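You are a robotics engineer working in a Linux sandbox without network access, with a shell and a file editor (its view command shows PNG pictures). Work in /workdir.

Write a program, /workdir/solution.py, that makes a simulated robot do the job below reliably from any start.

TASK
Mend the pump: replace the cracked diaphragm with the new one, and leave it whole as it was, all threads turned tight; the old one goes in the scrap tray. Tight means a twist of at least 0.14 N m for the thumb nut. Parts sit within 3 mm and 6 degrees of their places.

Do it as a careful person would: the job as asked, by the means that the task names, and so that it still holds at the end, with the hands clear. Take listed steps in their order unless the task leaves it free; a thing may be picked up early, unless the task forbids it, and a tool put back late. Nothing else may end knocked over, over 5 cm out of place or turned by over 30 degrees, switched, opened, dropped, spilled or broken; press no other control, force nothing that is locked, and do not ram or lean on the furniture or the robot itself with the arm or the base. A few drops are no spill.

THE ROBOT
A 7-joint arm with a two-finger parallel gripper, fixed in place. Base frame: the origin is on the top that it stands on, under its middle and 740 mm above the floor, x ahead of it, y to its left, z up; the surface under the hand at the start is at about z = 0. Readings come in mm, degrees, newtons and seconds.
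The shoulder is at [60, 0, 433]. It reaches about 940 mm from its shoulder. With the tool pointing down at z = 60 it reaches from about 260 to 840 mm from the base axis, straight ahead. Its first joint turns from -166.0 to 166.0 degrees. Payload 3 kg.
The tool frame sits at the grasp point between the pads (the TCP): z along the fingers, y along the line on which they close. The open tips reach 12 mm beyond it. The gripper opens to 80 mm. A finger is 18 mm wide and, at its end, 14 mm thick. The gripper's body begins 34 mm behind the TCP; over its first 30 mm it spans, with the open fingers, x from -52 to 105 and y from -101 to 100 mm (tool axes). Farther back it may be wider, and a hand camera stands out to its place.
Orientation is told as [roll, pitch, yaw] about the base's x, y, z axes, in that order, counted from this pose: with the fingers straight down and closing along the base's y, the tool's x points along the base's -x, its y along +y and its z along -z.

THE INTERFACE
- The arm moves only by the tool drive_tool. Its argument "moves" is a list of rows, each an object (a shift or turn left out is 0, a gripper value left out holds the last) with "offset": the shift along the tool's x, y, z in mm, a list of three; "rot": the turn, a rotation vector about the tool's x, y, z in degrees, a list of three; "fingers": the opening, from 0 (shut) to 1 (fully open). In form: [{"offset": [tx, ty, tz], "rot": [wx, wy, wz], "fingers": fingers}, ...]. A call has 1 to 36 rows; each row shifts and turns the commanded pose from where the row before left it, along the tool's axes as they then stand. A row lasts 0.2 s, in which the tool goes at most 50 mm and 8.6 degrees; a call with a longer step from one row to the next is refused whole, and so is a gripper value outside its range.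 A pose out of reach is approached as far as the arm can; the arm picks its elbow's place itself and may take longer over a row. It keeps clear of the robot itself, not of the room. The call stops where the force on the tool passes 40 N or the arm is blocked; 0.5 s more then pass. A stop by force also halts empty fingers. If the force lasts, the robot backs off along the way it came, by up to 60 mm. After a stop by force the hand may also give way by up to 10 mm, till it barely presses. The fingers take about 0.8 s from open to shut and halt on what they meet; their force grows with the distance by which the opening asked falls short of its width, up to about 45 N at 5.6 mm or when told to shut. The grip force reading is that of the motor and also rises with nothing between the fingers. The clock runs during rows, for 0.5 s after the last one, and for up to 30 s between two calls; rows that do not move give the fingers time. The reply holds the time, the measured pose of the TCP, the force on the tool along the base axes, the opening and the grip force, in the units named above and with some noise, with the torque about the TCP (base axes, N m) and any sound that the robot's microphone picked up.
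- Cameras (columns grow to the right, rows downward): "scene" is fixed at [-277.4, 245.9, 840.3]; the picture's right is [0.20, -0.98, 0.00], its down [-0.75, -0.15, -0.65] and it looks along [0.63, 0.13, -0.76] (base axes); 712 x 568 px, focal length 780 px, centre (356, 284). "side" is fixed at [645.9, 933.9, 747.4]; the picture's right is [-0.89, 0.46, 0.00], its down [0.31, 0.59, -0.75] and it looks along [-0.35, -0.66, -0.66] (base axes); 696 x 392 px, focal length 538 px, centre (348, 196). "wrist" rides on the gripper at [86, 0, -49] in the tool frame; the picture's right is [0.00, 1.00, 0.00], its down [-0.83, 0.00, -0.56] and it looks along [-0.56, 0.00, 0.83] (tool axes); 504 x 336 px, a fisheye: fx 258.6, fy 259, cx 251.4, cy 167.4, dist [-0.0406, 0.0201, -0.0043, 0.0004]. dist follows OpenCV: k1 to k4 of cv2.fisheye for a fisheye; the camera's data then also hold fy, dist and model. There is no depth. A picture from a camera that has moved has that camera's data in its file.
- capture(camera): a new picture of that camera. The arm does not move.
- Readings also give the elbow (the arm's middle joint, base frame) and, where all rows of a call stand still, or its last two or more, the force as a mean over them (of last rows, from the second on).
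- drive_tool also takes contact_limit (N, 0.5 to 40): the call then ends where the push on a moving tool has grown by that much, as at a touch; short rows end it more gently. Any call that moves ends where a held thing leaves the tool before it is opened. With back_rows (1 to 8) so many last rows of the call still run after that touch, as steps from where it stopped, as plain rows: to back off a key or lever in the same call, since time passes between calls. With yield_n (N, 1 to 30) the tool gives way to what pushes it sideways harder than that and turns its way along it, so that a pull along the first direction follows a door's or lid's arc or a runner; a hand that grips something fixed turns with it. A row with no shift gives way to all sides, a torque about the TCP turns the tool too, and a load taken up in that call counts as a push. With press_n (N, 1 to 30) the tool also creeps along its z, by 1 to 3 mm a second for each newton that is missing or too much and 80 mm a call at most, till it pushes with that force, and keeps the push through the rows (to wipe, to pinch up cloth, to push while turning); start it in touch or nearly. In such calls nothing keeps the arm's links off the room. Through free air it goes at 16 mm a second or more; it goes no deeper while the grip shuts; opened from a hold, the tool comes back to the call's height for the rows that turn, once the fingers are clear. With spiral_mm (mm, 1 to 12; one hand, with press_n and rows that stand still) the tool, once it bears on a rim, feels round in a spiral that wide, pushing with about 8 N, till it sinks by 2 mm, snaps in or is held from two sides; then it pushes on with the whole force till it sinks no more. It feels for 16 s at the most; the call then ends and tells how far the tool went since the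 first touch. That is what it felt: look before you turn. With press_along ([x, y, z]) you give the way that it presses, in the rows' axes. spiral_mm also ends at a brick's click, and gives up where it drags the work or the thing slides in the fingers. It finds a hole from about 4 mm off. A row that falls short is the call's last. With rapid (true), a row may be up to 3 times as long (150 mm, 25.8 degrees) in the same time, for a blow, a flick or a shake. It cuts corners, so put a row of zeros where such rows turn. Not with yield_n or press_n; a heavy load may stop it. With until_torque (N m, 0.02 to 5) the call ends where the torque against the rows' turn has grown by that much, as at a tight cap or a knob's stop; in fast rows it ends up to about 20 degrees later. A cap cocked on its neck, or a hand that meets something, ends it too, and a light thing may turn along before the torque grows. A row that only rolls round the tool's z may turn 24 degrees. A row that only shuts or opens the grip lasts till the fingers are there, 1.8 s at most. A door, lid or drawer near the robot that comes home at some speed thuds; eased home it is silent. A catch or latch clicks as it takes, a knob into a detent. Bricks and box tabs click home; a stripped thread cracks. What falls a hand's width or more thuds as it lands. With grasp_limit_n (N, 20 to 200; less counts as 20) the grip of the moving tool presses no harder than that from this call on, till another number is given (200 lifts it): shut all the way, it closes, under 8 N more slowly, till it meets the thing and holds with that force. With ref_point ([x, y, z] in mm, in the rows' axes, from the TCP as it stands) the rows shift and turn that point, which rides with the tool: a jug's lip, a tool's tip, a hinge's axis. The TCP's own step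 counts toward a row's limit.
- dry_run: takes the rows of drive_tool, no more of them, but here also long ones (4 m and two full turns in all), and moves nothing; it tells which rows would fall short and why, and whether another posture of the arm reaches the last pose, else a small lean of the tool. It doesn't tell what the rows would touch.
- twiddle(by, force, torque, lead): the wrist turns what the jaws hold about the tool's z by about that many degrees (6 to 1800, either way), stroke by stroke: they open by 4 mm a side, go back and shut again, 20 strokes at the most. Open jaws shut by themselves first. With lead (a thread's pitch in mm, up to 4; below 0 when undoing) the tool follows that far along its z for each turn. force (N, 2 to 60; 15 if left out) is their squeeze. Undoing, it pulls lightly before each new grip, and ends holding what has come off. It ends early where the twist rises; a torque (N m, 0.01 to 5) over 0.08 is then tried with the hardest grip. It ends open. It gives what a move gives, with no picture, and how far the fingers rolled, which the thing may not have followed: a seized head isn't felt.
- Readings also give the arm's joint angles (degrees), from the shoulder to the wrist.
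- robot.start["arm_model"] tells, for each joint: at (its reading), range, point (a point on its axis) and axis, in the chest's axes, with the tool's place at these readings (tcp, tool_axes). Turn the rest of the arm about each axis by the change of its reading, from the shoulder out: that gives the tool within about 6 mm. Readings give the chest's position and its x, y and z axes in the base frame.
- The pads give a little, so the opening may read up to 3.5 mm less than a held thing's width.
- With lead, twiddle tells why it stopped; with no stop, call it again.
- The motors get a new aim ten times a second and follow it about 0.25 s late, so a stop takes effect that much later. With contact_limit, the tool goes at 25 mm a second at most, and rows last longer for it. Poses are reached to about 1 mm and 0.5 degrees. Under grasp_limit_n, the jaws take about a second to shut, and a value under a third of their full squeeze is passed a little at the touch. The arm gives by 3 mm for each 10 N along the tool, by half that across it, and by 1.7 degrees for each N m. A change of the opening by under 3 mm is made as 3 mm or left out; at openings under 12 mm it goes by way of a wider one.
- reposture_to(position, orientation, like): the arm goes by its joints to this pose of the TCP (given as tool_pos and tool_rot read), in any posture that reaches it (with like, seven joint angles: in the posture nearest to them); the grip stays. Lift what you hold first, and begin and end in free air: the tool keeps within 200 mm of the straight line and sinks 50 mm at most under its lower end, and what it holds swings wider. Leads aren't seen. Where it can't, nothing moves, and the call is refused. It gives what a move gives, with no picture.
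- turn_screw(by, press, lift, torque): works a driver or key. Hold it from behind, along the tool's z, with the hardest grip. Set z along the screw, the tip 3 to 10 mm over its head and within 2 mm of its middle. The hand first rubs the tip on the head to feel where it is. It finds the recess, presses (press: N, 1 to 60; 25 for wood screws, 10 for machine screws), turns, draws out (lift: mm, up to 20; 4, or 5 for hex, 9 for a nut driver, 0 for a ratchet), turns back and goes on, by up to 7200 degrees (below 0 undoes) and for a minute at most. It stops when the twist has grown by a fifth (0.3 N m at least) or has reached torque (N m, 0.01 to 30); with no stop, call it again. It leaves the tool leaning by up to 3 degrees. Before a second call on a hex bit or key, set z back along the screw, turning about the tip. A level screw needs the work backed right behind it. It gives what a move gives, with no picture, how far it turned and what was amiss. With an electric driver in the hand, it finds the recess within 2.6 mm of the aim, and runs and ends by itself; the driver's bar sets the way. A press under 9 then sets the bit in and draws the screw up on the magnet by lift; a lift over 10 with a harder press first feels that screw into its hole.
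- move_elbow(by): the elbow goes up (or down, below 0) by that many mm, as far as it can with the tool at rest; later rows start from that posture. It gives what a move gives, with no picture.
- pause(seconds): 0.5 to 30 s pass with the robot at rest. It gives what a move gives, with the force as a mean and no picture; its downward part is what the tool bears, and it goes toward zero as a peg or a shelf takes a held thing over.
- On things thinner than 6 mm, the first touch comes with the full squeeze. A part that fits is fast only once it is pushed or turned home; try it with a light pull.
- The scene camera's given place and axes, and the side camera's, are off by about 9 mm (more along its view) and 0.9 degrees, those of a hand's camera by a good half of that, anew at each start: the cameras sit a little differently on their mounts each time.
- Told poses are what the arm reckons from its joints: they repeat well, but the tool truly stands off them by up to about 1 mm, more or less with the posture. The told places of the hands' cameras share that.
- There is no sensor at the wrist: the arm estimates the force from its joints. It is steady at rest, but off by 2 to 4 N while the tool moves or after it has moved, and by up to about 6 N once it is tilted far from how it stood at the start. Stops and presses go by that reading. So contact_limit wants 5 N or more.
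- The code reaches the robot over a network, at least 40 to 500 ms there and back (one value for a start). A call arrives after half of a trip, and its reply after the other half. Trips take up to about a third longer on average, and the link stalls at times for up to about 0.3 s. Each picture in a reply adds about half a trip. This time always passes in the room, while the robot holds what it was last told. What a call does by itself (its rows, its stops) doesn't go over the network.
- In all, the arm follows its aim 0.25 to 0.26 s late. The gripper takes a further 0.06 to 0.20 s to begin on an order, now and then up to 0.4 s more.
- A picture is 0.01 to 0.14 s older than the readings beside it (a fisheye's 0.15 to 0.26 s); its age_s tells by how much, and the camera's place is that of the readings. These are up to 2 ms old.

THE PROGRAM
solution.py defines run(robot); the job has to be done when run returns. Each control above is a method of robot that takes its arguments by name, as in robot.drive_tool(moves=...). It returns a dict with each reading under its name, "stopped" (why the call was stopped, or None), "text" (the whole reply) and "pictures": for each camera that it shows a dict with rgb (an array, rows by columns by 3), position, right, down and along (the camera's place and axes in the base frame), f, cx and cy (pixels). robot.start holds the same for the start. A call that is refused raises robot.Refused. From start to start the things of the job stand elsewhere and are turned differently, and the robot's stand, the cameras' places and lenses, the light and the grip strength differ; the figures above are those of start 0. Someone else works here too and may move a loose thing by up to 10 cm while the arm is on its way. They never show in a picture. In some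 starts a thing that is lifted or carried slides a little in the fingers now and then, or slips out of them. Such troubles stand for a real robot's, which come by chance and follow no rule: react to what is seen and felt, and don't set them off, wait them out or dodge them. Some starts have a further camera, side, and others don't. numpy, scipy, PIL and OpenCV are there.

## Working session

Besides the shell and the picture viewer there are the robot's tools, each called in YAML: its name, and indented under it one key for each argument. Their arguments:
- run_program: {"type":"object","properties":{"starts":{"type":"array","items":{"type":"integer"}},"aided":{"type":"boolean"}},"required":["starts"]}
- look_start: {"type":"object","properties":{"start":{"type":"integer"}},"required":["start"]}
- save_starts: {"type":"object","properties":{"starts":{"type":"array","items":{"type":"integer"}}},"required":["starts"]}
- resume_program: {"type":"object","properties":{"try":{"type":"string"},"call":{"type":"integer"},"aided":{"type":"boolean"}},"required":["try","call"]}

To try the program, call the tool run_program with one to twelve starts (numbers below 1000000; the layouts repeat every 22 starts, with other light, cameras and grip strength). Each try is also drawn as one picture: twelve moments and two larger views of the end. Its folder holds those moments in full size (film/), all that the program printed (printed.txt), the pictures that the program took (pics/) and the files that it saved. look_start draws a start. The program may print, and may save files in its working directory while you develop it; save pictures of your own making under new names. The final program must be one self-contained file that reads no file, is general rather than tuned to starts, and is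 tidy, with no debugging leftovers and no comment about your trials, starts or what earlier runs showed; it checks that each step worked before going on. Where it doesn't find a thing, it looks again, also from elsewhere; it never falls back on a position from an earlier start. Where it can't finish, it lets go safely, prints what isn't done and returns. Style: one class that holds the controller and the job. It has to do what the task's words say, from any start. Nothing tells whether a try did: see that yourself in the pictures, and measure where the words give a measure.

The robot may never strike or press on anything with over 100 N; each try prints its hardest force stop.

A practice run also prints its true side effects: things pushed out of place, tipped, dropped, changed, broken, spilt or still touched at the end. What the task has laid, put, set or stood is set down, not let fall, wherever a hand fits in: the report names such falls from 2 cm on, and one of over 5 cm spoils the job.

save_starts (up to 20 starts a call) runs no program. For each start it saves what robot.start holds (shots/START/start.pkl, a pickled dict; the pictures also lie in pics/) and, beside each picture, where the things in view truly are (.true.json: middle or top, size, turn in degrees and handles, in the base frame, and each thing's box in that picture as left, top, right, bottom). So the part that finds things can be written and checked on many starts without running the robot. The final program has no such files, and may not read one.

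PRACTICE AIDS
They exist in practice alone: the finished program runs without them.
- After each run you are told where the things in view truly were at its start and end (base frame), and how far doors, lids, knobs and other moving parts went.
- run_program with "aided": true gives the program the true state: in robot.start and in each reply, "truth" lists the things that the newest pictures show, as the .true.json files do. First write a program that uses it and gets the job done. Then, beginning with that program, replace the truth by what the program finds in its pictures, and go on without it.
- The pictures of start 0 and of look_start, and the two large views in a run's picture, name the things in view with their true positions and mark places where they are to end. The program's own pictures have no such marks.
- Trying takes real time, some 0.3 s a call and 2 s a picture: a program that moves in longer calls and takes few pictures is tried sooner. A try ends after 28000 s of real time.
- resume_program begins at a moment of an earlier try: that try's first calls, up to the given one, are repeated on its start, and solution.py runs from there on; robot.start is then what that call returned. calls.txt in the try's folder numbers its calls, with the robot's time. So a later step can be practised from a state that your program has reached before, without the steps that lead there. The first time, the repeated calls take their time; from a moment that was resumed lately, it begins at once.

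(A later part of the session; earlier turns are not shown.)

View /workdir/v/m.png

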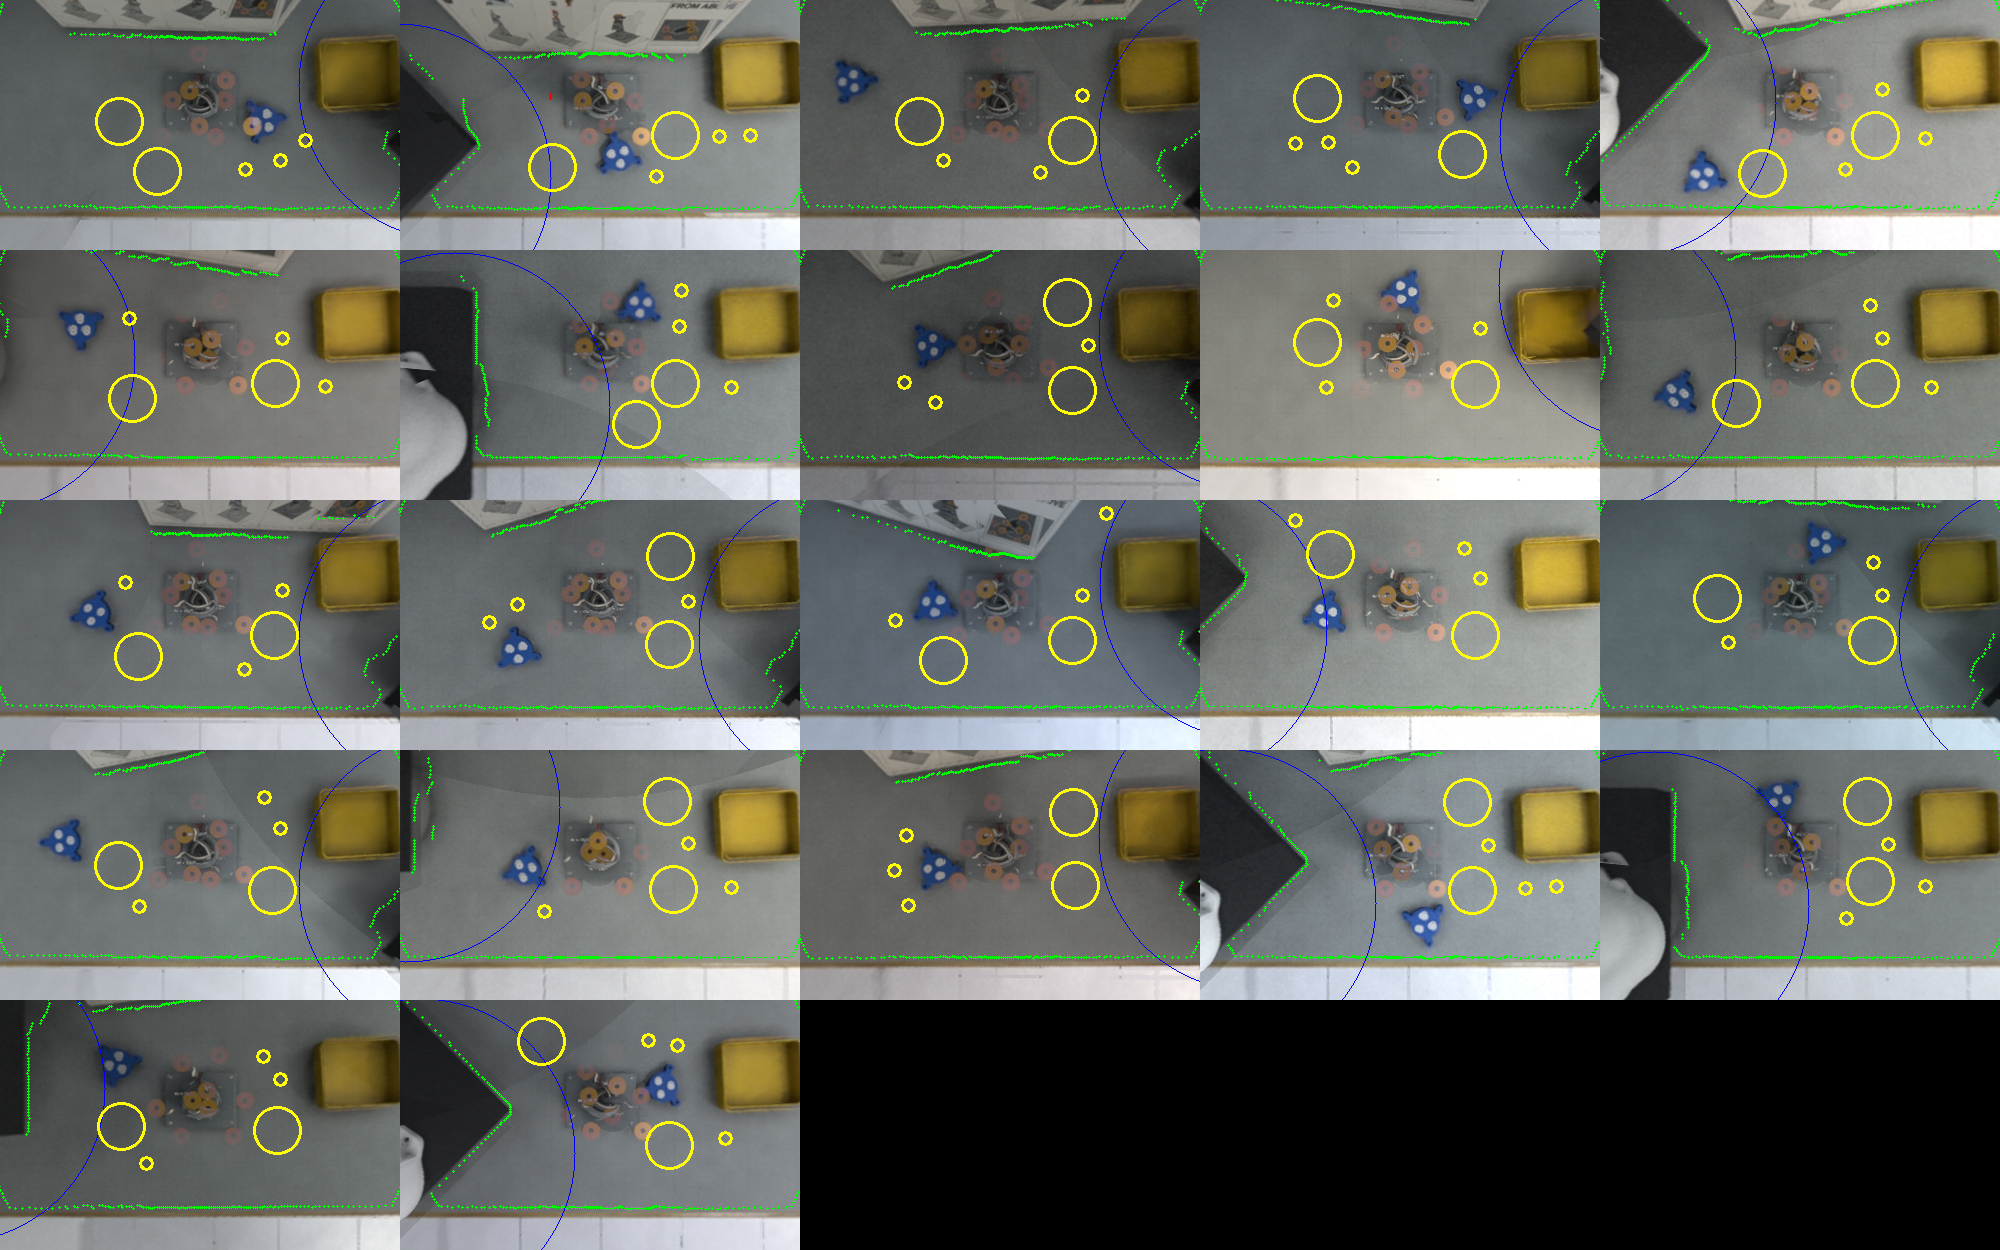

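```bash
cd /workdir; ls; ls dev; wc -l dev/*.py; md5sum solution.py /tmp/solution_039.py; cat dev/build.sh
```

```text
dev
pics
runs
shots
solution.py
start0
v
aid.py
arm0.py
base.py
brief.py
build.sh
dbg.py
exp1.py
exp2.py
exp3.py
expA.py
geom.py
job.py
mont.py
motion.py
odd.py
parts.py
res.py
sh.py
sight.py
solid.py
tools.py
vt.py
    69 dev/aid.py
    63 dev/arm0.py
    53 dev/base.py
    13 dev/brief.py
    85 dev/dbg.py
    43 dev/exp1.py
    64 dev/exp2.py
    28 dev/exp3.py
    12 dev/expA.py
   171 dev/geom.py
   951 dev/job.py
    17 dev/mont.py
    79 dev/motion.py
     8 dev/odd.py
    76 dev/parts.py
    20 dev/res.py
    41 dev/sh.py
   289 dev/sight.py
   134 dev/solid.py
    28 dev/tools.py
    45 dev/vt.py
  2289 total
b21413848aa215687d260309b9173619  solution.py
b21413848aa215687d260309b9173619  /tmp/solution_039.py
cd /workdir
cat dev/geom.py dev/solid.py dev/parts.py dev/sight.py dev/motion.py dev/job.py > solution.py
if [ "$1" = dev ]; then cat dev/dbg.py >> solution.py; else printf '\n\ndef run(robot):\n    PumpRepair(robot).work()\n' >> solution.py; fi
python3 -c "import solution"
```

```bash
cd /workdir; cat dev/motion.py; cat /tmp/probe_tail.py
```

```text
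# ---------------------------------------------------------------- ways for the hand

SHOULDER = np.array([60.0, 0.0, 433.0])
CRUISE, LOFTY = 190.0, 380.0             # heights of the TCP for crossing the bench and for looking over it
WRIST_MIDDLE, WRIST_SPAN = -45.0, 136.0  # the middle of the last joint's range, and how far it goes either way
ARM_RADIUS = 66.0


def azimuth(place):
    return bearing(place[:2] - SHOULDER[:2])


def easy_yaw(place):
    """The tool's yaw that puts the last joint in the middle of its range."""
    return azimuth(place) - WRIST_MIDDLE


def wrist_strain(pose):
    """How far from the middle of its range a pose puts the last joint."""
    return wrap(yaw_of(pose) - easy_yaw(pose[:3, 3]))


def wrist_offset(pose):
    """How far out from the shoulder the wrist is, and how far above it."""
    wrist = apply(pose, (0, 0, -210)) - SHOULDER
    return math.hypot(*wrist[:2]) - 88, wrist[2]


def forearm(pose):
    """The middles of balls that about cover the wrist and the forearm, which bulges to its left."""
    hub, axis = apply(pose, (0, 0, -210)), pose[:3, 2]
    span, out = math.dist(hub, SHOULDER), unit(hub - SHOULDER)
    along = min(326.0, (326 ** 2 - 430 ** 2 + span ** 2) / (2 * span))
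    back = unit(SHOULDER + along * out + (80 + math.sqrt(326 ** 2 - along ** 2)) * unit(UP - out[2] * out) - hub)
    left = unit(np.cross(axis, back))
    wrist = hub + 88 * np.cross(left, axis)
    return np.array([hub - 25 * axis, wrist, wrist + 70 * left, wrist + 100 * back + 55 * left,
                     wrist + 200 * back + 20 * left])


def raised(pose, z):
    """The pose at another height, drawn away from the base as far as the folded elbow needs."""
    pose = shifted(pose, (z - pose[2, 3]) * UP)
    out, up = wrist_offset(pose)
    return shifted(pose, polar(max(0.0, math.sqrt(max(0.0, 205 ** 2 - up ** 2)) - out), azimuth(pose[:3, 3])))


def way_down(pose, top, step=40):
    """Poses from a height down to a pose."""
    return [raised(pose, z) for z in np.arange(top, max(60, pose[2, 3] + 4), -step)] + [pose]


def backed(tool, by):
    """The tool's pose, drawn back along its fingers."""
    return tool @ frame(-by * UP)


def rows_along(poses, strain, step, swing=8.4):
    """Rows that lead through the poses, turning the way that keeps the last joint in its range."""
    rows, last = [], poses[0]
    strains = [strain + wrap(wrist_strain(last) - strain)] + [wrist_strain(pose) for pose in poses[1:]]
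    for start, goal, turn in zip(poses, poses[1:], np.diff(strains)):
        turn += wrap(azimuth(goal[:3, 3]) - azimuth(start[:3, 3]))
        rest, way = turn_between(frame(turn=turn * UP) @ start, goal), goal[:3, 3] - start[:3, 3]
        count = max(1, math.ceil(max(np.linalg.norm(way) / step, (abs(turn) + np.linalg.norm(rest)) / swing)))
        for share in np.arange(1, count + 1) / count:
            pose = frame(turn=share * turn * UP) @ start @ frame(turn=share * rest)
            pose[:3, 3] = start[:3, 3] + share * way
            rows.append({'offset': (inverse(last) @ pose)[:3, 3].tolist(), 'rot': turn_between(last, pose).tolist()})
            last = pose
    return rows


def roll(by, lead=0.0):
    """Rows that roll the tool round its z, following a thread's lead."""
    count = max(1, math.ceil(abs(by) / 24))
    return [{'rot': [0, 0, by / count], 'offset': [0, 0, lead * by / count / 360]}] * count




MAST = np.array([-163.0, 178.0, 0.0])


def run(robot):
    job = PumpRepair(robot)
    f = open('log.txt', 'w')
    a0 = bearing(job.aim[:3, 3] - MAST)
    goal = np.array([75.0, 500, 380])
    z0, z, R, mode = {-254: (420, 880, 182, 'e'), -239: (420, 880, 182, 'r'), -250: (560, 880, 182, 'r')}[round(job.aim[0, 3])]
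    ring = []
    for a in np.arange(a0, 400, 15):
        place = MAST + polar(np.interp(a, (150, 180, 220, 320, 400), (R, R - 12, 170, 220, 220)), a, np.interp(a, (190, 280), (z0, z)))
        ring.append(hand_at(place, 180 if a < 250 else azimuth(place) + 20))
    def say(tag, ok):
        r = job.reply
        extra = [l for l in r['text'].split('\n') if 'lean' in l or 'heard' in l or 'sound' in l]
        print(tag, ok, r['tool_pos'], round(r['tool_rot'][2]), np.round(r['joint angles']).astype(int).tolist(), 'elbow', np.round(r['elbow']).astype(int).tolist(), r['stopped'], extra, file=f, flush=True)
        return ok and not extra
    job.move(hand_at(job.aim[:3, 3], 90), hand_at(job.aim[:3, 3], 180))
    for pose in [*ring, hand_at(goal + 300 * UP, easy_yaw(goal)), hand_at(goal, easy_yaw(goal))]:
        if mode == 'e':
            if not say('m', job.move(pose, step=12)):
                break
            job.read(robot.move_elbow(by=100))
            if not say('e', True):
                break
        else:
            like = list(job.joints); like[0] = min(azimuth(pose[:3, 3]) % 360, 160); like[2] = 0; like[4] = 0
            try:
                job.read(robot.reposture_to(position=pose[:3, 3].tolist(), orientation=[0, 0, wrap(yaw_of(pose))], like=like))
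                job.aim = job.tool
                if not say('r', True):
                    break
            except robot.Refused as e:
                print('refused', e, file=f)
                if not say('m', job.move(pose, step=12)):
                    break
```

```bash
cd /workdir; sed -n 1,480p dev/job.py
```

```text
# ---------------------------------------------------------------- the job

STUD_TIP = 125.0
NUT_SEAT, NUT_START = 118.0, 122.6  # the heights of a nut's underside, run down and at the start of its thread
TURNING_HEIGHT = 147.3              # of the TCP round a nut, with the fingertips clear of the head
STROKE, STROKES, PITCH = 216.0, 10, 0.8
TIGHT = 0.2                         # N m: the twist asked for, with a margin
KNURLS = 5                          # the least count of waverings in a stroke that tells of skidding fingers
TRAY_FLOOR = 4.0
REAR = 300.0                        # how far behind the pump the arm goes by choice
WALL_SLANT = 0.35                   # how an unknown tall thing is taken to lean away
ON_EDGE = 76.0                      # the tool's lean for standing a plate on edge
LIKELY = 0.5                        # the least score of a fit that is believed
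TRIES = 12
# Shifts, and for plates turns, by which a part that does not go on is offered again.
NUT_NUDGES = ((0, 0), (0, 0), (1.3, 0), (-1.3, 0), (0, 1.3), (0, -1.3))
PLATE_NUDGES = ((0, 0, 0), (0, 0, 0), (1.2, 0, 0), (-1.2, 0, 0), (0, 1.2, 0), (0, -1.2, 0), (0, 0, 1.6), (0, 0, -1.6))


class PumpRepair:
    """Takes the pump apart, swaps its diaphragm and builds it up again."""

    def __init__(self, robot):
        self.robot, self.troubles = robot, (RuntimeError, ValueError, robot.Refused)
        self.read(robot.start)
        self.aim, self.mount = self.tool, np.eye(4)
        self.pump = self.ground = self.walls = None
        self.held = self.grip = None
        self.taken_spots = []
        self.nuts = [thing('thumb nut', NUT, 'brass', (14, 48), 26, seat=NUT_SEAT, repeat=1, lies=(0, 68, 90, 180),
                           lodges=(35, 68, 90, 125, 155), sure=0.88, width=24, grip=26, elbow_room=32, rolls=170)
                     for _ in LUGS]
        self.head = thing('pump head', HEAD, 'black', (35, 95), 23, seat=109, repeat=360, grip=13.5)
        self.ring = thing('seal ring', RING, 'orange', (18, 60), 4.6, seat=104, repeat=1, lies=(0,),
                          lodges=(18, 38, 60), width=6, grip=12.7, sinks=3.5, elbow_room=45)
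        self.valve = thing('valve plate', VALVE, 'white', (22, 80), 16.5, seat=92)
        self.old = thing('cracked diaphragm', OLD, 'brown', (35, 90), 12, seat=80)
        self.new = thing('new diaphragm', NEW, 'blue', (35, 90), 12, seat=80)
        self.tray = thing('scrap tray', TRAY, 'yellow', (70, 230), 28, repeat=180, lies=(0,))
        self.leaflet = thing('leaflet', LEAFLET, 'paper', (300, 500), 266)
        self.parts = [*self.nuts, self.head, self.valve, self.old, self.new, self.ring]
        self.things = [*self.parts, self.tray, self.leaflet]

    # ------------------------------------------------------------ the arm

    def read(self, reply):
        """Takes in the readings of a reply."""
        self.reply = reply
        self.tool = frame(reply['tool_pos'])
        self.tool[:3, :3] = Rotation.from_euler('xyz', reply['tool_rot'], degrees=True).as_matrix() @ FINGERS_DOWN
        self.width, self.joints = reply['gripper_width'], reply['joint angles']

    def drive(self, rows, trust=0.5, **options):
        """Runs rows and tells whether the tool arrived; trust is how far the reading corrects the reckoned aim."""
        for first in range(0, len(rows), 36):
            batch = rows[first:first + 36]
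            self.read(self.robot.drive_tool(moves=batch, **options))
            if 'blocked' in (self.reply['stopped'] or ''):
                print('The arm met something on its way.')
            for row in batch:
                self.aim = self.aim @ frame(row.get('offset', (0, 0, 0)), row.get('rot', (0, 0, 0)))
            miss, twist = (inverse(self.aim) @ self.tool)[:3, 3], turn_between(self.aim, self.tool)
            if self.reply['stopped'] or np.linalg.norm(miss) > 6 or np.linalg.norm(twist) > 4:
                self.aim = self.tool
                return False
            self.aim = self.aim @ frame(trust * miss, trust * twist)
        return True

    def rows_to(self, poses, step=45.0, swing=8.4):
        return rows_along([self.aim, *poses], WRIST_MIDDLE - self.joints[6], step, swing)

    def move(self, *poses, step=45.0, **options):
        return self.drive(self.rows_to(poses, step) + [{}], **options)

    def feel(self, pose, force, step=4.0):
        """Moves slowly until the tool touches something; tells whether it got all the way without."""
        return self.drive(self.rows_to([pose], step), trust=0.0, contact_limit=force)

    def fingers(self, opening):
        self.drive([{'fingers': opening / 80}], trust=0.0)

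    def ceiling(self, *poses):
        """The height at which the hand crosses the bench; a held part goes no higher than the pump makes it."""
        if self.held is None:
            return CRUISE
        points = np.concatenate([skeleton(hand(round(self.width))), apply(self.grip, skeleton(self.held.body))])
        tops = [apply(part.pose, skeleton(part.body))[:, 2].max()
                for part in self.parts if part is not self.held and self.on_pump(part)]
        return max([STUD_TIP + 4, *tops]) + 8 - min((points @ pose[2, :3]).min() for pose in poses)

    def way_up(self, *poses, step=40):
        return way_down(self.aim, self.ceiling(self.aim, *poses), step)[-2::-1]

    def way_to(self, pose, step=40):
        return self.way_up(pose, step=step) + way_down(pose, self.ceiling(self.aim, pose))

    def reachable(self, pose, *further):
        """Asks whether the arm, once it is up, gets to a pose and on through further ones."""
        text = self.robot.dry_run(moves=self.rows_to([*self.way_to(pose), *further], 150, 40))['text']
        short = re.findall(r'\d+', text.partition('(')[0]) if 'fall short' in text else []
        return all(int(row) <= len(self.way_up(pose)) for row in short)

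    def rise(self):
        """Goes up to the height for crossing the bench."""
        for step in (40, NO_LIMIT):
            if not self.way_up() or self.move(*self.way_up(step=step)):
                return

    def unwind(self):
        """Goes up high and puts the elbow back over the line from the shoulder to the tool."""
        self.rise()
        place = (self.pump if self.pump is not None else self.aim)[:3, 3] * [1, 1, 0] + LOFTY * UP
        self.move(shifted(self.aim, place - self.aim[:3, 3]))
        like = [azimuth(place), 0, 0, self.joints[3], 0, self.joints[5], WRIST_MIDDLE]
        with contextlib.suppress(self.robot.Refused):
            self.read(self.robot.reposture_to(position=place.tolist(), orientation=[0, 0, wrap(easy_yaw(place))],
                                              like=like))
            self.aim = self.tool

    def travel(self, pose):
        """Goes up, across and down to a pose; tells whether the hand got there with what it held."""
        if (self.held is None and abs(self.joints[2]) > 100 and self.aim[2, 3] > CRUISE - 6
                and math.dist(pose[:2, 3], SHOULDER[:2]) > 300):
            self.unwind()
        for attempt, step in enumerate((40, NO_LIMIT, 40)):
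            if attempt == 2 and not self.reply['stopped']:
                self.unwind()
            arrived = self.move(*self.way_to(pose, step))
            if self.dropped():
                return False
            if arrived:
                return True
        return False

    def dropped(self):
        """Tells whether the held part has left the fingers, and notes about where it fell."""
        if self.held is None or self.width > min(8, self.held.width / 3):
            return False
        print(f'The {self.held.name} slipped from the fingers.')
        fallen = self.tool @ self.grip
        self.held.pose = level(fallen[:3, 3] * [1, 1, 0], yaw_of(fallen))
        self.held.astray = self.held.fell = True
        self.held = None
        self.rise()
        return True

    # ------------------------------------------------------------ seeing

    def look(self):
        """A view from the hand's camera."""
        view = make_view(self.robot.capture(camera='wrist')['pictures']['wrist'])
        view.pose = view.pose @ self.mount
        view.hand = [(hand(self.width), self.tool)]
        return view

    def scene(self, *but):
        """All that is known to stand on the bench, and what is in the hand."""
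        placed = [(item.body, self.tool @ self.grip if item is self.held else item.pose)
                  for item in self.things if item.pose is not None and not any(item is other for other in but)]
        return [(MOTOR, self.pump), *placed]

    def look_round(self, place, z):
        """Three views from over a place, a third of a turn apart."""
        self.travel(hand_at((*place[:2], z), easy_yaw(place) - 120))
        views = [self.look()]
        for _ in range(2):
            self.drive(roll(-120) + [{}])
            views.append(self.look())
        return views

    def pump_sightings(self):
        """Views in which to seek the pump: those at hand, then new ones from along the bench."""
        yield [make_view(picture) for picture in self.robot.start['pictures'].values()]
        yield [make_view(self.robot.capture(camera=name)['pictures'][name]) for name in self.robot.start['pictures']]
        for swing in (0, -40, 40, -80):
            yield self.look_round(SHOULDER + polar(430, azimuth(self.robot.start['tool_pos']) + swing), LOFTY)

    def find_pump(self):
        """Finds the pump and, by it, how the hand's camera truly sits; gives the views from high over it."""
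        for views in self.pump_sightings():
            rough = best_of(map(pump_in, views))
            if rough.score < LIKELY:
                continue
            high = self.look_round(rough.pose[:3, 3], LOFTY)
            rough = best_of(map(pump_in, high))
            if rough.score < 0.8 * LIKELY:
                continue
            place, near = rough.pose[:3, 3], []
            for k in range(3):
                self.travel(hand_at(place + polar(35, 120 * k, CRUISE), easy_yaw(place) + 120 - 120 * k))
                near.append(self.look())
            found = max((fit(high + near, PUMP, rough.pose @ frame(turn=turn * UP), reaches=(8, 5, 3, 2), roam=16,
                             mount_freedom=(6, 6, 10, 1, 1, 1)) for turn in (0, 120, 240)), key=lambda f: f.score)
            if found.score > 0.62:
                self.pump, self.mount = found.pose, found.mount
                for view in high:
                    view.pose = view.pose @ self.mount
                return high
        raise RuntimeError('the pump is not to be found')

    def survey(self):
        """Learns where the pump, the loose things and the free bench are."""
        views = self.find_pump()
        for part in (self.head, self.valve, self.old):
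            part.pose = shifted(self.pump, part.seat * UP)
        for nut, lug in zip(self.nuts, LUGS):
            nut.pose = self.on_thread(lug, NUT_SEAT)
        for item in (self.new, self.tray):
            found = best_of(self.recognise([view], item) for view in views)
            item.pose = found.pose if found.score > LIKELY else None
        self.ground, self.walls = free_bench(views, self.pump[:3, 3], self.scene())
        found = leaflet_in(views, self.pump, self.ground, self.scene())
        if found.score > LIKELY:
            self.leaflet.pose = found.pose
            self.walls[self.gaps(self.leaflet, outline(self.walls, self.pump[:3, 3])) < 35] = NO_LIMIT

    def candidates(self, views, item):
        """Points of the bench where views show an unexplained patch of the thing's paint."""
        places, centre = [], self.pump[:3, 3]
        for view in views:
            for place in patches(view, item.paint, item.height / 2, item.across, self.scene(item)):
                on_bench = self.ground is None or margin(self.ground, centre, place) > -70
                fresh = all(math.dist(place[:2], other[:2]) > 15 for other in places)
                if on_bench and fresh and math.dist(place, centre) < 600:
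                    places.append(place * [1, 1, 0])
        return places

    def on_pump(self, item):
        return item.pose is not None and item.pose[2, 3] > 60 and math.dist(item.pose[:2, 3], self.pump[:2, 3]) < 65

    def taken(self, item, pose):
        """Tells whether a nut is taken for another one."""
        return pose is not None and item.body is NUT and any(
            math.dist(apply(nut.pose, NUT_HEAD * UP), apply(pose, NUT_HEAD * UP)) < 15
            for nut in self.nuts if nut is not item)

    def stud_poses(self, part):
        """The ways in which a part may hang or sit on the studs."""
        if part.body is NUT:
            poses = [self.on_thread(lug, NUT_START) for lug in LUGS]
            return [pose for pose in poses if not self.taken(part, pose)]
        return [self.pump @ level(z * UP, turn) for z in np.arange(part.seat, STUD_TIP + 3, 4)
                for turn in np.arange(0, part.repeat, 60)]

    def recognise(self, views, item):
        """The best fit of a thing in views: where it was, on the studs, or wherever its paint shows."""
        around, fits = self.scene(item), []
        if item.pose is not None:
            fits.append(search(views, item.body, [item.pose], around, roam=8))
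        roam = 30 if item is self.tray else 14
        for place in self.candidates(views, item):
            fits.append(search(views, item.body, resting_poses(item, place), around, roam))
        if item.seat is not None and len(views) == 2:
            fits.append(search(views, item.body, self.stud_poses(item), around, roam=4, freedom=LOOSE))
            if best_of(fits).score < item.sure:
                between = [self.pump @ level(item.seat * UP, turn) for turn in np.arange(0, item.repeat, 10)]
                fits.append(search(views, item.body, between, around, roam=24, freedom=LOOSE))
                fits += lodged(views, item, around)
        return best_of(found for found in fits if not self.taken(item, found.pose))

    def recognise_valve(self, views):
        """The best fit of the valve plate, which may have lost its ring."""
        self.valve.body = VALVE
        whole = self.recognise(views, self.valve)
        self.valve.body = BARE_VALVE
        bare = self.recognise(views, self.valve)
        if whole.score < bare.score - 0.03 or self.ring.pose is not None:
            return bare
        self.valve.body = VALVE
        return whole

    def views_over(self, place):
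        """Takes two views of a place, one by one, from the travelling height and not across the pump."""
        out, from_pump = math.dist(place[:2], SHOULDER[:2]), place[:2] - self.pump[:2, 3]
        stand = SHOULDER * [1, 1, 0] + polar(np.clip(out, 300, 740), azimuth(place), CRUISE)
        while self.gaps(self.leaflet, stand[None] + 30 * UP)[0] < 110:
            stand += 10 * unit(self.pump[:3, 3] + CRUISE * UP - stand)
        yaw = yaw_of(self.aim)
        if out > 740 or out < 280:
            yaw = azimuth(place) + 180 * (out > 740)
        elif 25 < np.linalg.norm(from_pump) < 140:
            yaw = bearing(from_pump) + 180
        strain = np.clip(wrap(yaw - easy_yaw(stand)), -WRIST_SPAN, WRIST_SPAN)
        self.travel(hand_at(stand, easy_yaw(stand) + strain))
        yield self.look()
        self.drive(roll(math.copysign(80, strain)) + [{}])
        yield self.look()

    def places_to_try(self, item):
        """Where to look for a thing: where it was, at the pump, then wherever views from high up show its paint."""
        if item.pose is not None:
            yield item.pose[:3, 3]
            yield self.pump[:3, 3]
        for x, y in ((0, 0), (0, -130), (230, -60), (-230, -60)):
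            stand = apply(self.pump, (x, y, 0))
            if 280 < math.dist(stand[:2], SHOULDER[:2]) < 740:
                places = self.candidates(self.look_round(stand, LOFTY), item)
                yield from [place for place in sorted(places, key=lambda p: math.dist(p, stand))
                            if margin(self.walls, self.pump[:3, 3], place) > 0][:5]

    def locate(self, item):
        """Finds where a thing lies now, and gives the views that showed it."""
        for place in self.places_to_try(item):
            for _ in range(3):
                taking = self.views_over(place)
                views = [next(taking)]
                known = item.pose is not None and not item.astray
                found = search(views, item.body, [item.pose] if known else [], self.scene(item), roam=8)
                if found.score < item.sure:
                    views.append(next(taking))
                    found = self.recognise_valve(views) if item is self.valve else self.recognise(views, item)
                if found.score < LIKELY:
                    break
                if math.dist(found.pose[:2, 3], place[:2]) < 45:
                    item.pose, item.astray = squared(item, found.pose), False
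                    return views
                place, item.pose, item.astray = found.pose[:3, 3], found.pose, True
        raise RuntimeError(f'the {item.name} is not to be found')

    def measure_grip(self):
        """Looks at how the held part sits in the fingers; tells whether it could be made out."""
        view, part = self.look(), self.held
        around, best = self.scene(part), Record(score=0.0)
        for slide, tip in itertools.product((0, 4, 8), (0, 12, -12, 26, -26)):
            guess = self.tool @ frame(slide * UP, (0, tip, 0)) @ self.grip
            found = fit([view], part.body, guess, around, (2, 2, 3, 4, 4, 4), (6, 4, 2, 2), roam=6)
            best = found if found.score > best.score + 0.06 else best
            if best.score > (0.85 if part.body is NUT else 0.62):
                break
        seen = best.score > (LIKELY if part.body is NUT else 0.42)
        if seen:
            self.grip = inverse(self.tool) @ best.pose
            if part is self.ring and tilt_of(self.grip) > 165:
                self.grip[2, 3] = max(self.grip[2, 3], part.grip)
        return seen

    # ------------------------------------------------------------ planning

    def gaps(self, item, points):
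        """How far points are from a thing, if its place is known."""
        if item.pose is None:
            return np.full(len(points), NO_LIMIT)
        return distances(item.body, apply(inverse(item.pose), points))

    def room(self, poses, opening, but=None):
        """How near the hand comes to anything in these poses of the tool."""
        body, centre, placed = hand(round(opening)), self.pump[:3, 3], self.scene(but, self.held)
        things, marks = joined(placed), np.concatenate([apply(pose, skeleton(other)) for other, pose in placed])
        points = skeleton(body)
        tips = points[:, 2] > -1
        least = np.inf
        for tool in poses:
            at, arm = apply(tool, points), forearm(tool)
            least = min(least, (at[:, 2] + 3 * tips).min(), distances(things, at[tips] + 3 * UP).min(),
                        distances(body, apply(inverse(tool), marks)).min(), self.gaps(self.leaflet, at).min() - 4,
                        min(distances(things, arm).min(), arm[:, 2].min()) - ARM_RADIUS,
                        (margin(self.walls, centre, at) + WALL_SLANT * at[:, 2]).min(),
                        (margin(self.walls, centre, arm) + WALL_SLANT * arm[:, 2]).min() - ARM_RADIUS)
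            if least < 0:
                break
        return least

    def room_to_lay(self, tool):
        """How near the hand comes to anything on its way down to a pose where it opens."""
        poses = [raised(tool, tool[2, 3] + rise) for rise in (0, 20, 45, 90, 150)]
        return min(REAR - apply(inverse(self.pump), forearm(tool))[:, 1].max(), self.room(poses, self.width + 10))

    def nut_grips(self, nut):
        """Grips on a nut with their openings and costs; the best leave it least to turn before it stands."""
        axis, points = nut.pose[:3, 2], apply(nut.pose, skeleton(NUT))
        for turn, lean in itertools.product(range(0, 360, 15), (0, 12, -12, 24, -24, -29, 35, 45, 52)):
            tool = backed(hand_at(apply(nut.pose, NUT_HEAD * UP), bearing(axis) + turn, lean), nut.grip - NUT_HEAD)
            across = apply(inverse(tool), points)[:, 1]
            tool = tool @ frame((0, (across.max() + across.min()) / 2, 0))
            lowest = apply(tool, [(9, 0, 12), (-9, 0, 12)])[:, 2].min()
            x, y, z = axis @ tool[:3, :3]
            needed = math.degrees(math.atan2(x, -z))
            cost = 90 * abs(y) + 0.3 * abs(needed) + 0.3 * abs(lean) + max(0, needed - 50, -28 - needed)
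            yield shifted(tool, max(0, points[:, 2].min() + 1.5 - lowest) * UP), np.ptp(across) + 12, cost

    def ring_grips(self, ring):
        """Grips on the wall of the ring, which squashes if it is taken across."""
        for turn, side, higher in itertools.product(range(30, 390, 60), (-24, 24), (0, 0.6, 1.2)):
            place = apply(ring.pose, polar(side, turn + 90)) + (ring.grip + higher) * UP
            yield hand_at(place, yaw_of(ring.pose) + turn), ring.width + 14, 8 * higher

    def plate_grips(self, part):
        """Grips across the body of a flat part, between its lugs and off the head's ports."""
        face = face_up(part)
        height = part.grip if face is part.pose else max(part.grip, part.height)
        leans = (0,) if self.on_pump(part) else (0, 10, -10, 20, -20, 30)
        for turn, lean in itertools.product(range(30, 390, 60), leans):
            if part is not self.head or turn % 180 != 90:
                tool = face @ hand_at((height + 9 * abs(math.sin(math.radians(lean)))) * UP, turn, lean)
                seated = self.seating(part, inverse(tool) @ face)
                awkward = face is part.pose and abs(wrist_strain(seated)) > WRIST_SPAN
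                yield tool, part.width + 14, 0.7 * abs(lean) + 3 * (turn % 120 != 30) + 30 * awkward

    def lug_grips(self, part):
        """Grips on a lug of a part that lies upside down, with the camera away from its body."""
        for lug, lean in itertools.product(LUGS[:1] if part is self.head else LUGS, (-14, -7, 0)):
            depth = 10 if part is self.head else 10.5 - 9 * math.sin(math.radians(-lean))
            pivot = polar(STUD_CIRCLE, 180 - lug, part.height - depth + 4)
            yield backed(face_up(part) @ hand_at(pivot, -lug, lean), 8), 27, lean / 2 - 60

    def odd_grips(self, part):
        """Grips across any round piece of a part, for one that lies too awkwardly for the usual ones."""
        body, points = joined([(part.body, part.pose)]), apply(part.pose, skeleton(part.body))
        for k in np.flatnonzero(body.round & (body.size[:, 2] > 5)):
            radius, _, length = body.size[k]
            middle, jaws = apply(body.pose[k], length / 2 * UP), hand(round(2 * radius + 4))
            for turn, lean, depth in itertools.product(range(0, 360, 30), (0, 14, -14, 28, -28, 42), (6, 9, 12)):
                across = body.pose[k, :3, :3] @ polar(1, turn)
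                slope = math.degrees(math.asin(np.clip(across[2], -1, 1)))
                tool = hand_at(middle, bearing(across) - 90) @ frame(turn=(-slope, 0, 0))
                tool = backed(tool @ frame(turn=(0, lean, 0)), depth)
                if abs(slope) < 40 and distances(jaws, apply(inverse(tool), points)).min() > 1:
                    yield tool, 2 * radius + 12, abs(slope) + 0.5 * abs(lean) + depth - radius / 2

    def choose(self, part, grips):
        """Of grips with their openings and costs, the best that is clear of the part's neighbours and within reach."""
        ranked, best = [], None
        for tool, opening, cost in grips:
            strain, failures = abs(wrist_strain(tool)), sum(alike(tool, other) for other in part.shunned)
            if strain < WRIST_SPAN + 14:
                ranked.append((cost + strain / 40 + 45 * failures, tool, opening))
        for cost, tool, opening in sorted(ranked, key=lambda grip: grip[0]):
            if best is not None and cost - 10 >= best[0]:
                break
            poses = [backed(tool, by) for by in (0, 12, 26, 45)]
            poses += [raised(poses[-1], poses[-1][2, 3] + rise) for rise in (40, 100)]
            room = self.room(poses, opening, part)
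            cost -= min(room, 10)
            if room > 0.5 and (best is None or cost < best[0] - 0.5) and self.reachable(tool):
                best = cost, tool, opening
        return best and best[1:]

    def best_grip(self, part):
        """The tool's pose and opening for taking a part; None if there is no way."""
        if part.body is NUT:
            grips = self.nut_grips(part)
        elif part is self.ring:
            grips = self.ring_grips(part)
        else:
            grips = list(self.plate_grips(part))
            if part is not self.old and tilt_of(part.pose) > 150 and not self.on_pump(part):
                grips += self.lug_grips(part)
        return self.choose(part, grips) or self.choose(part, self.odd_grips(part))

    def seating(self, part, grip):
        """The tool's pose that seats a part so held: as it was, or where that is free as is easiest on the wrist."""
        turns = (0, 120, 240) if part is self.new or part is self.ring else (0,)
        return min((self.pump @ level((part.seat + part.sinks) * UP, turn) @ inverse(grip) for turn in turns),
                   key=lambda pose: abs(wrist_strain(pose)))

    def free_spots(self, part):
        """Places of the bench where a part can be stood and taken up again, the near and open ones first."""
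        centre = self.pump[:3, 3]
        spots = centre + np.array([polar(r, a) for r in range(130, 400, 12) for a in range(0, 360, 4)])
        rings = spots[:, None] + (part.elbow_room + 5) * np.array([polar(1, a) for a in range(0, 360, 15)])
        out, radius = np.linalg.norm(spots[:, :2] - SHOULDER[:2], axis=1), np.linalg.norm(spots - centre, axis=1)
        rim, wall = (cdist(spots, outline(limits, centre)).min(1) for limits in (self.ground, self.walls))
        tray = self.gaps(self.tray, spots + UP)
        others = [(item.pose[:3, 3], item.elbow_room)
                  for item in self.parts if item.pose is not None and item is not part]
        ahead = spots[:, 0] - SHOULDER[0]
        spare = np.min([radius - 165, 710 - out, ahead + 50, wall - 105, self.gaps(self.leaflet, spots) - 110,
                        2 * (tray - part.elbow_room - 25), 3 * margin(self.ground, centre, rings).min(1),
                        *(2 * (np.linalg.norm(spots[:, :2] - place[:2], axis=1) - part.elbow_room - room)
                          for place, room in others + self.taken_spots)], axis=0)
        cost = radius - np.minimum(np.minimum(rim, tray + 70), 170) + 10 * np.maximum(-spare, 0)
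        cost += 2 * np.maximum(part.rolls - rim, 0)
        return [spots[k] for k in np.argsort(cost) if spare[k] > -35 and out[k] > 310]

    def lowered(self, tool, top):
        """The tool's pose, at the height where the held part rests on a top."""
        return rested(self.held.body, tool @ self.grip, top) @ inverse(self.grip)

    def stances(self):
        """Leans of the tool for standing the held part on the bench: as upright as the bench allows, then less."""
```

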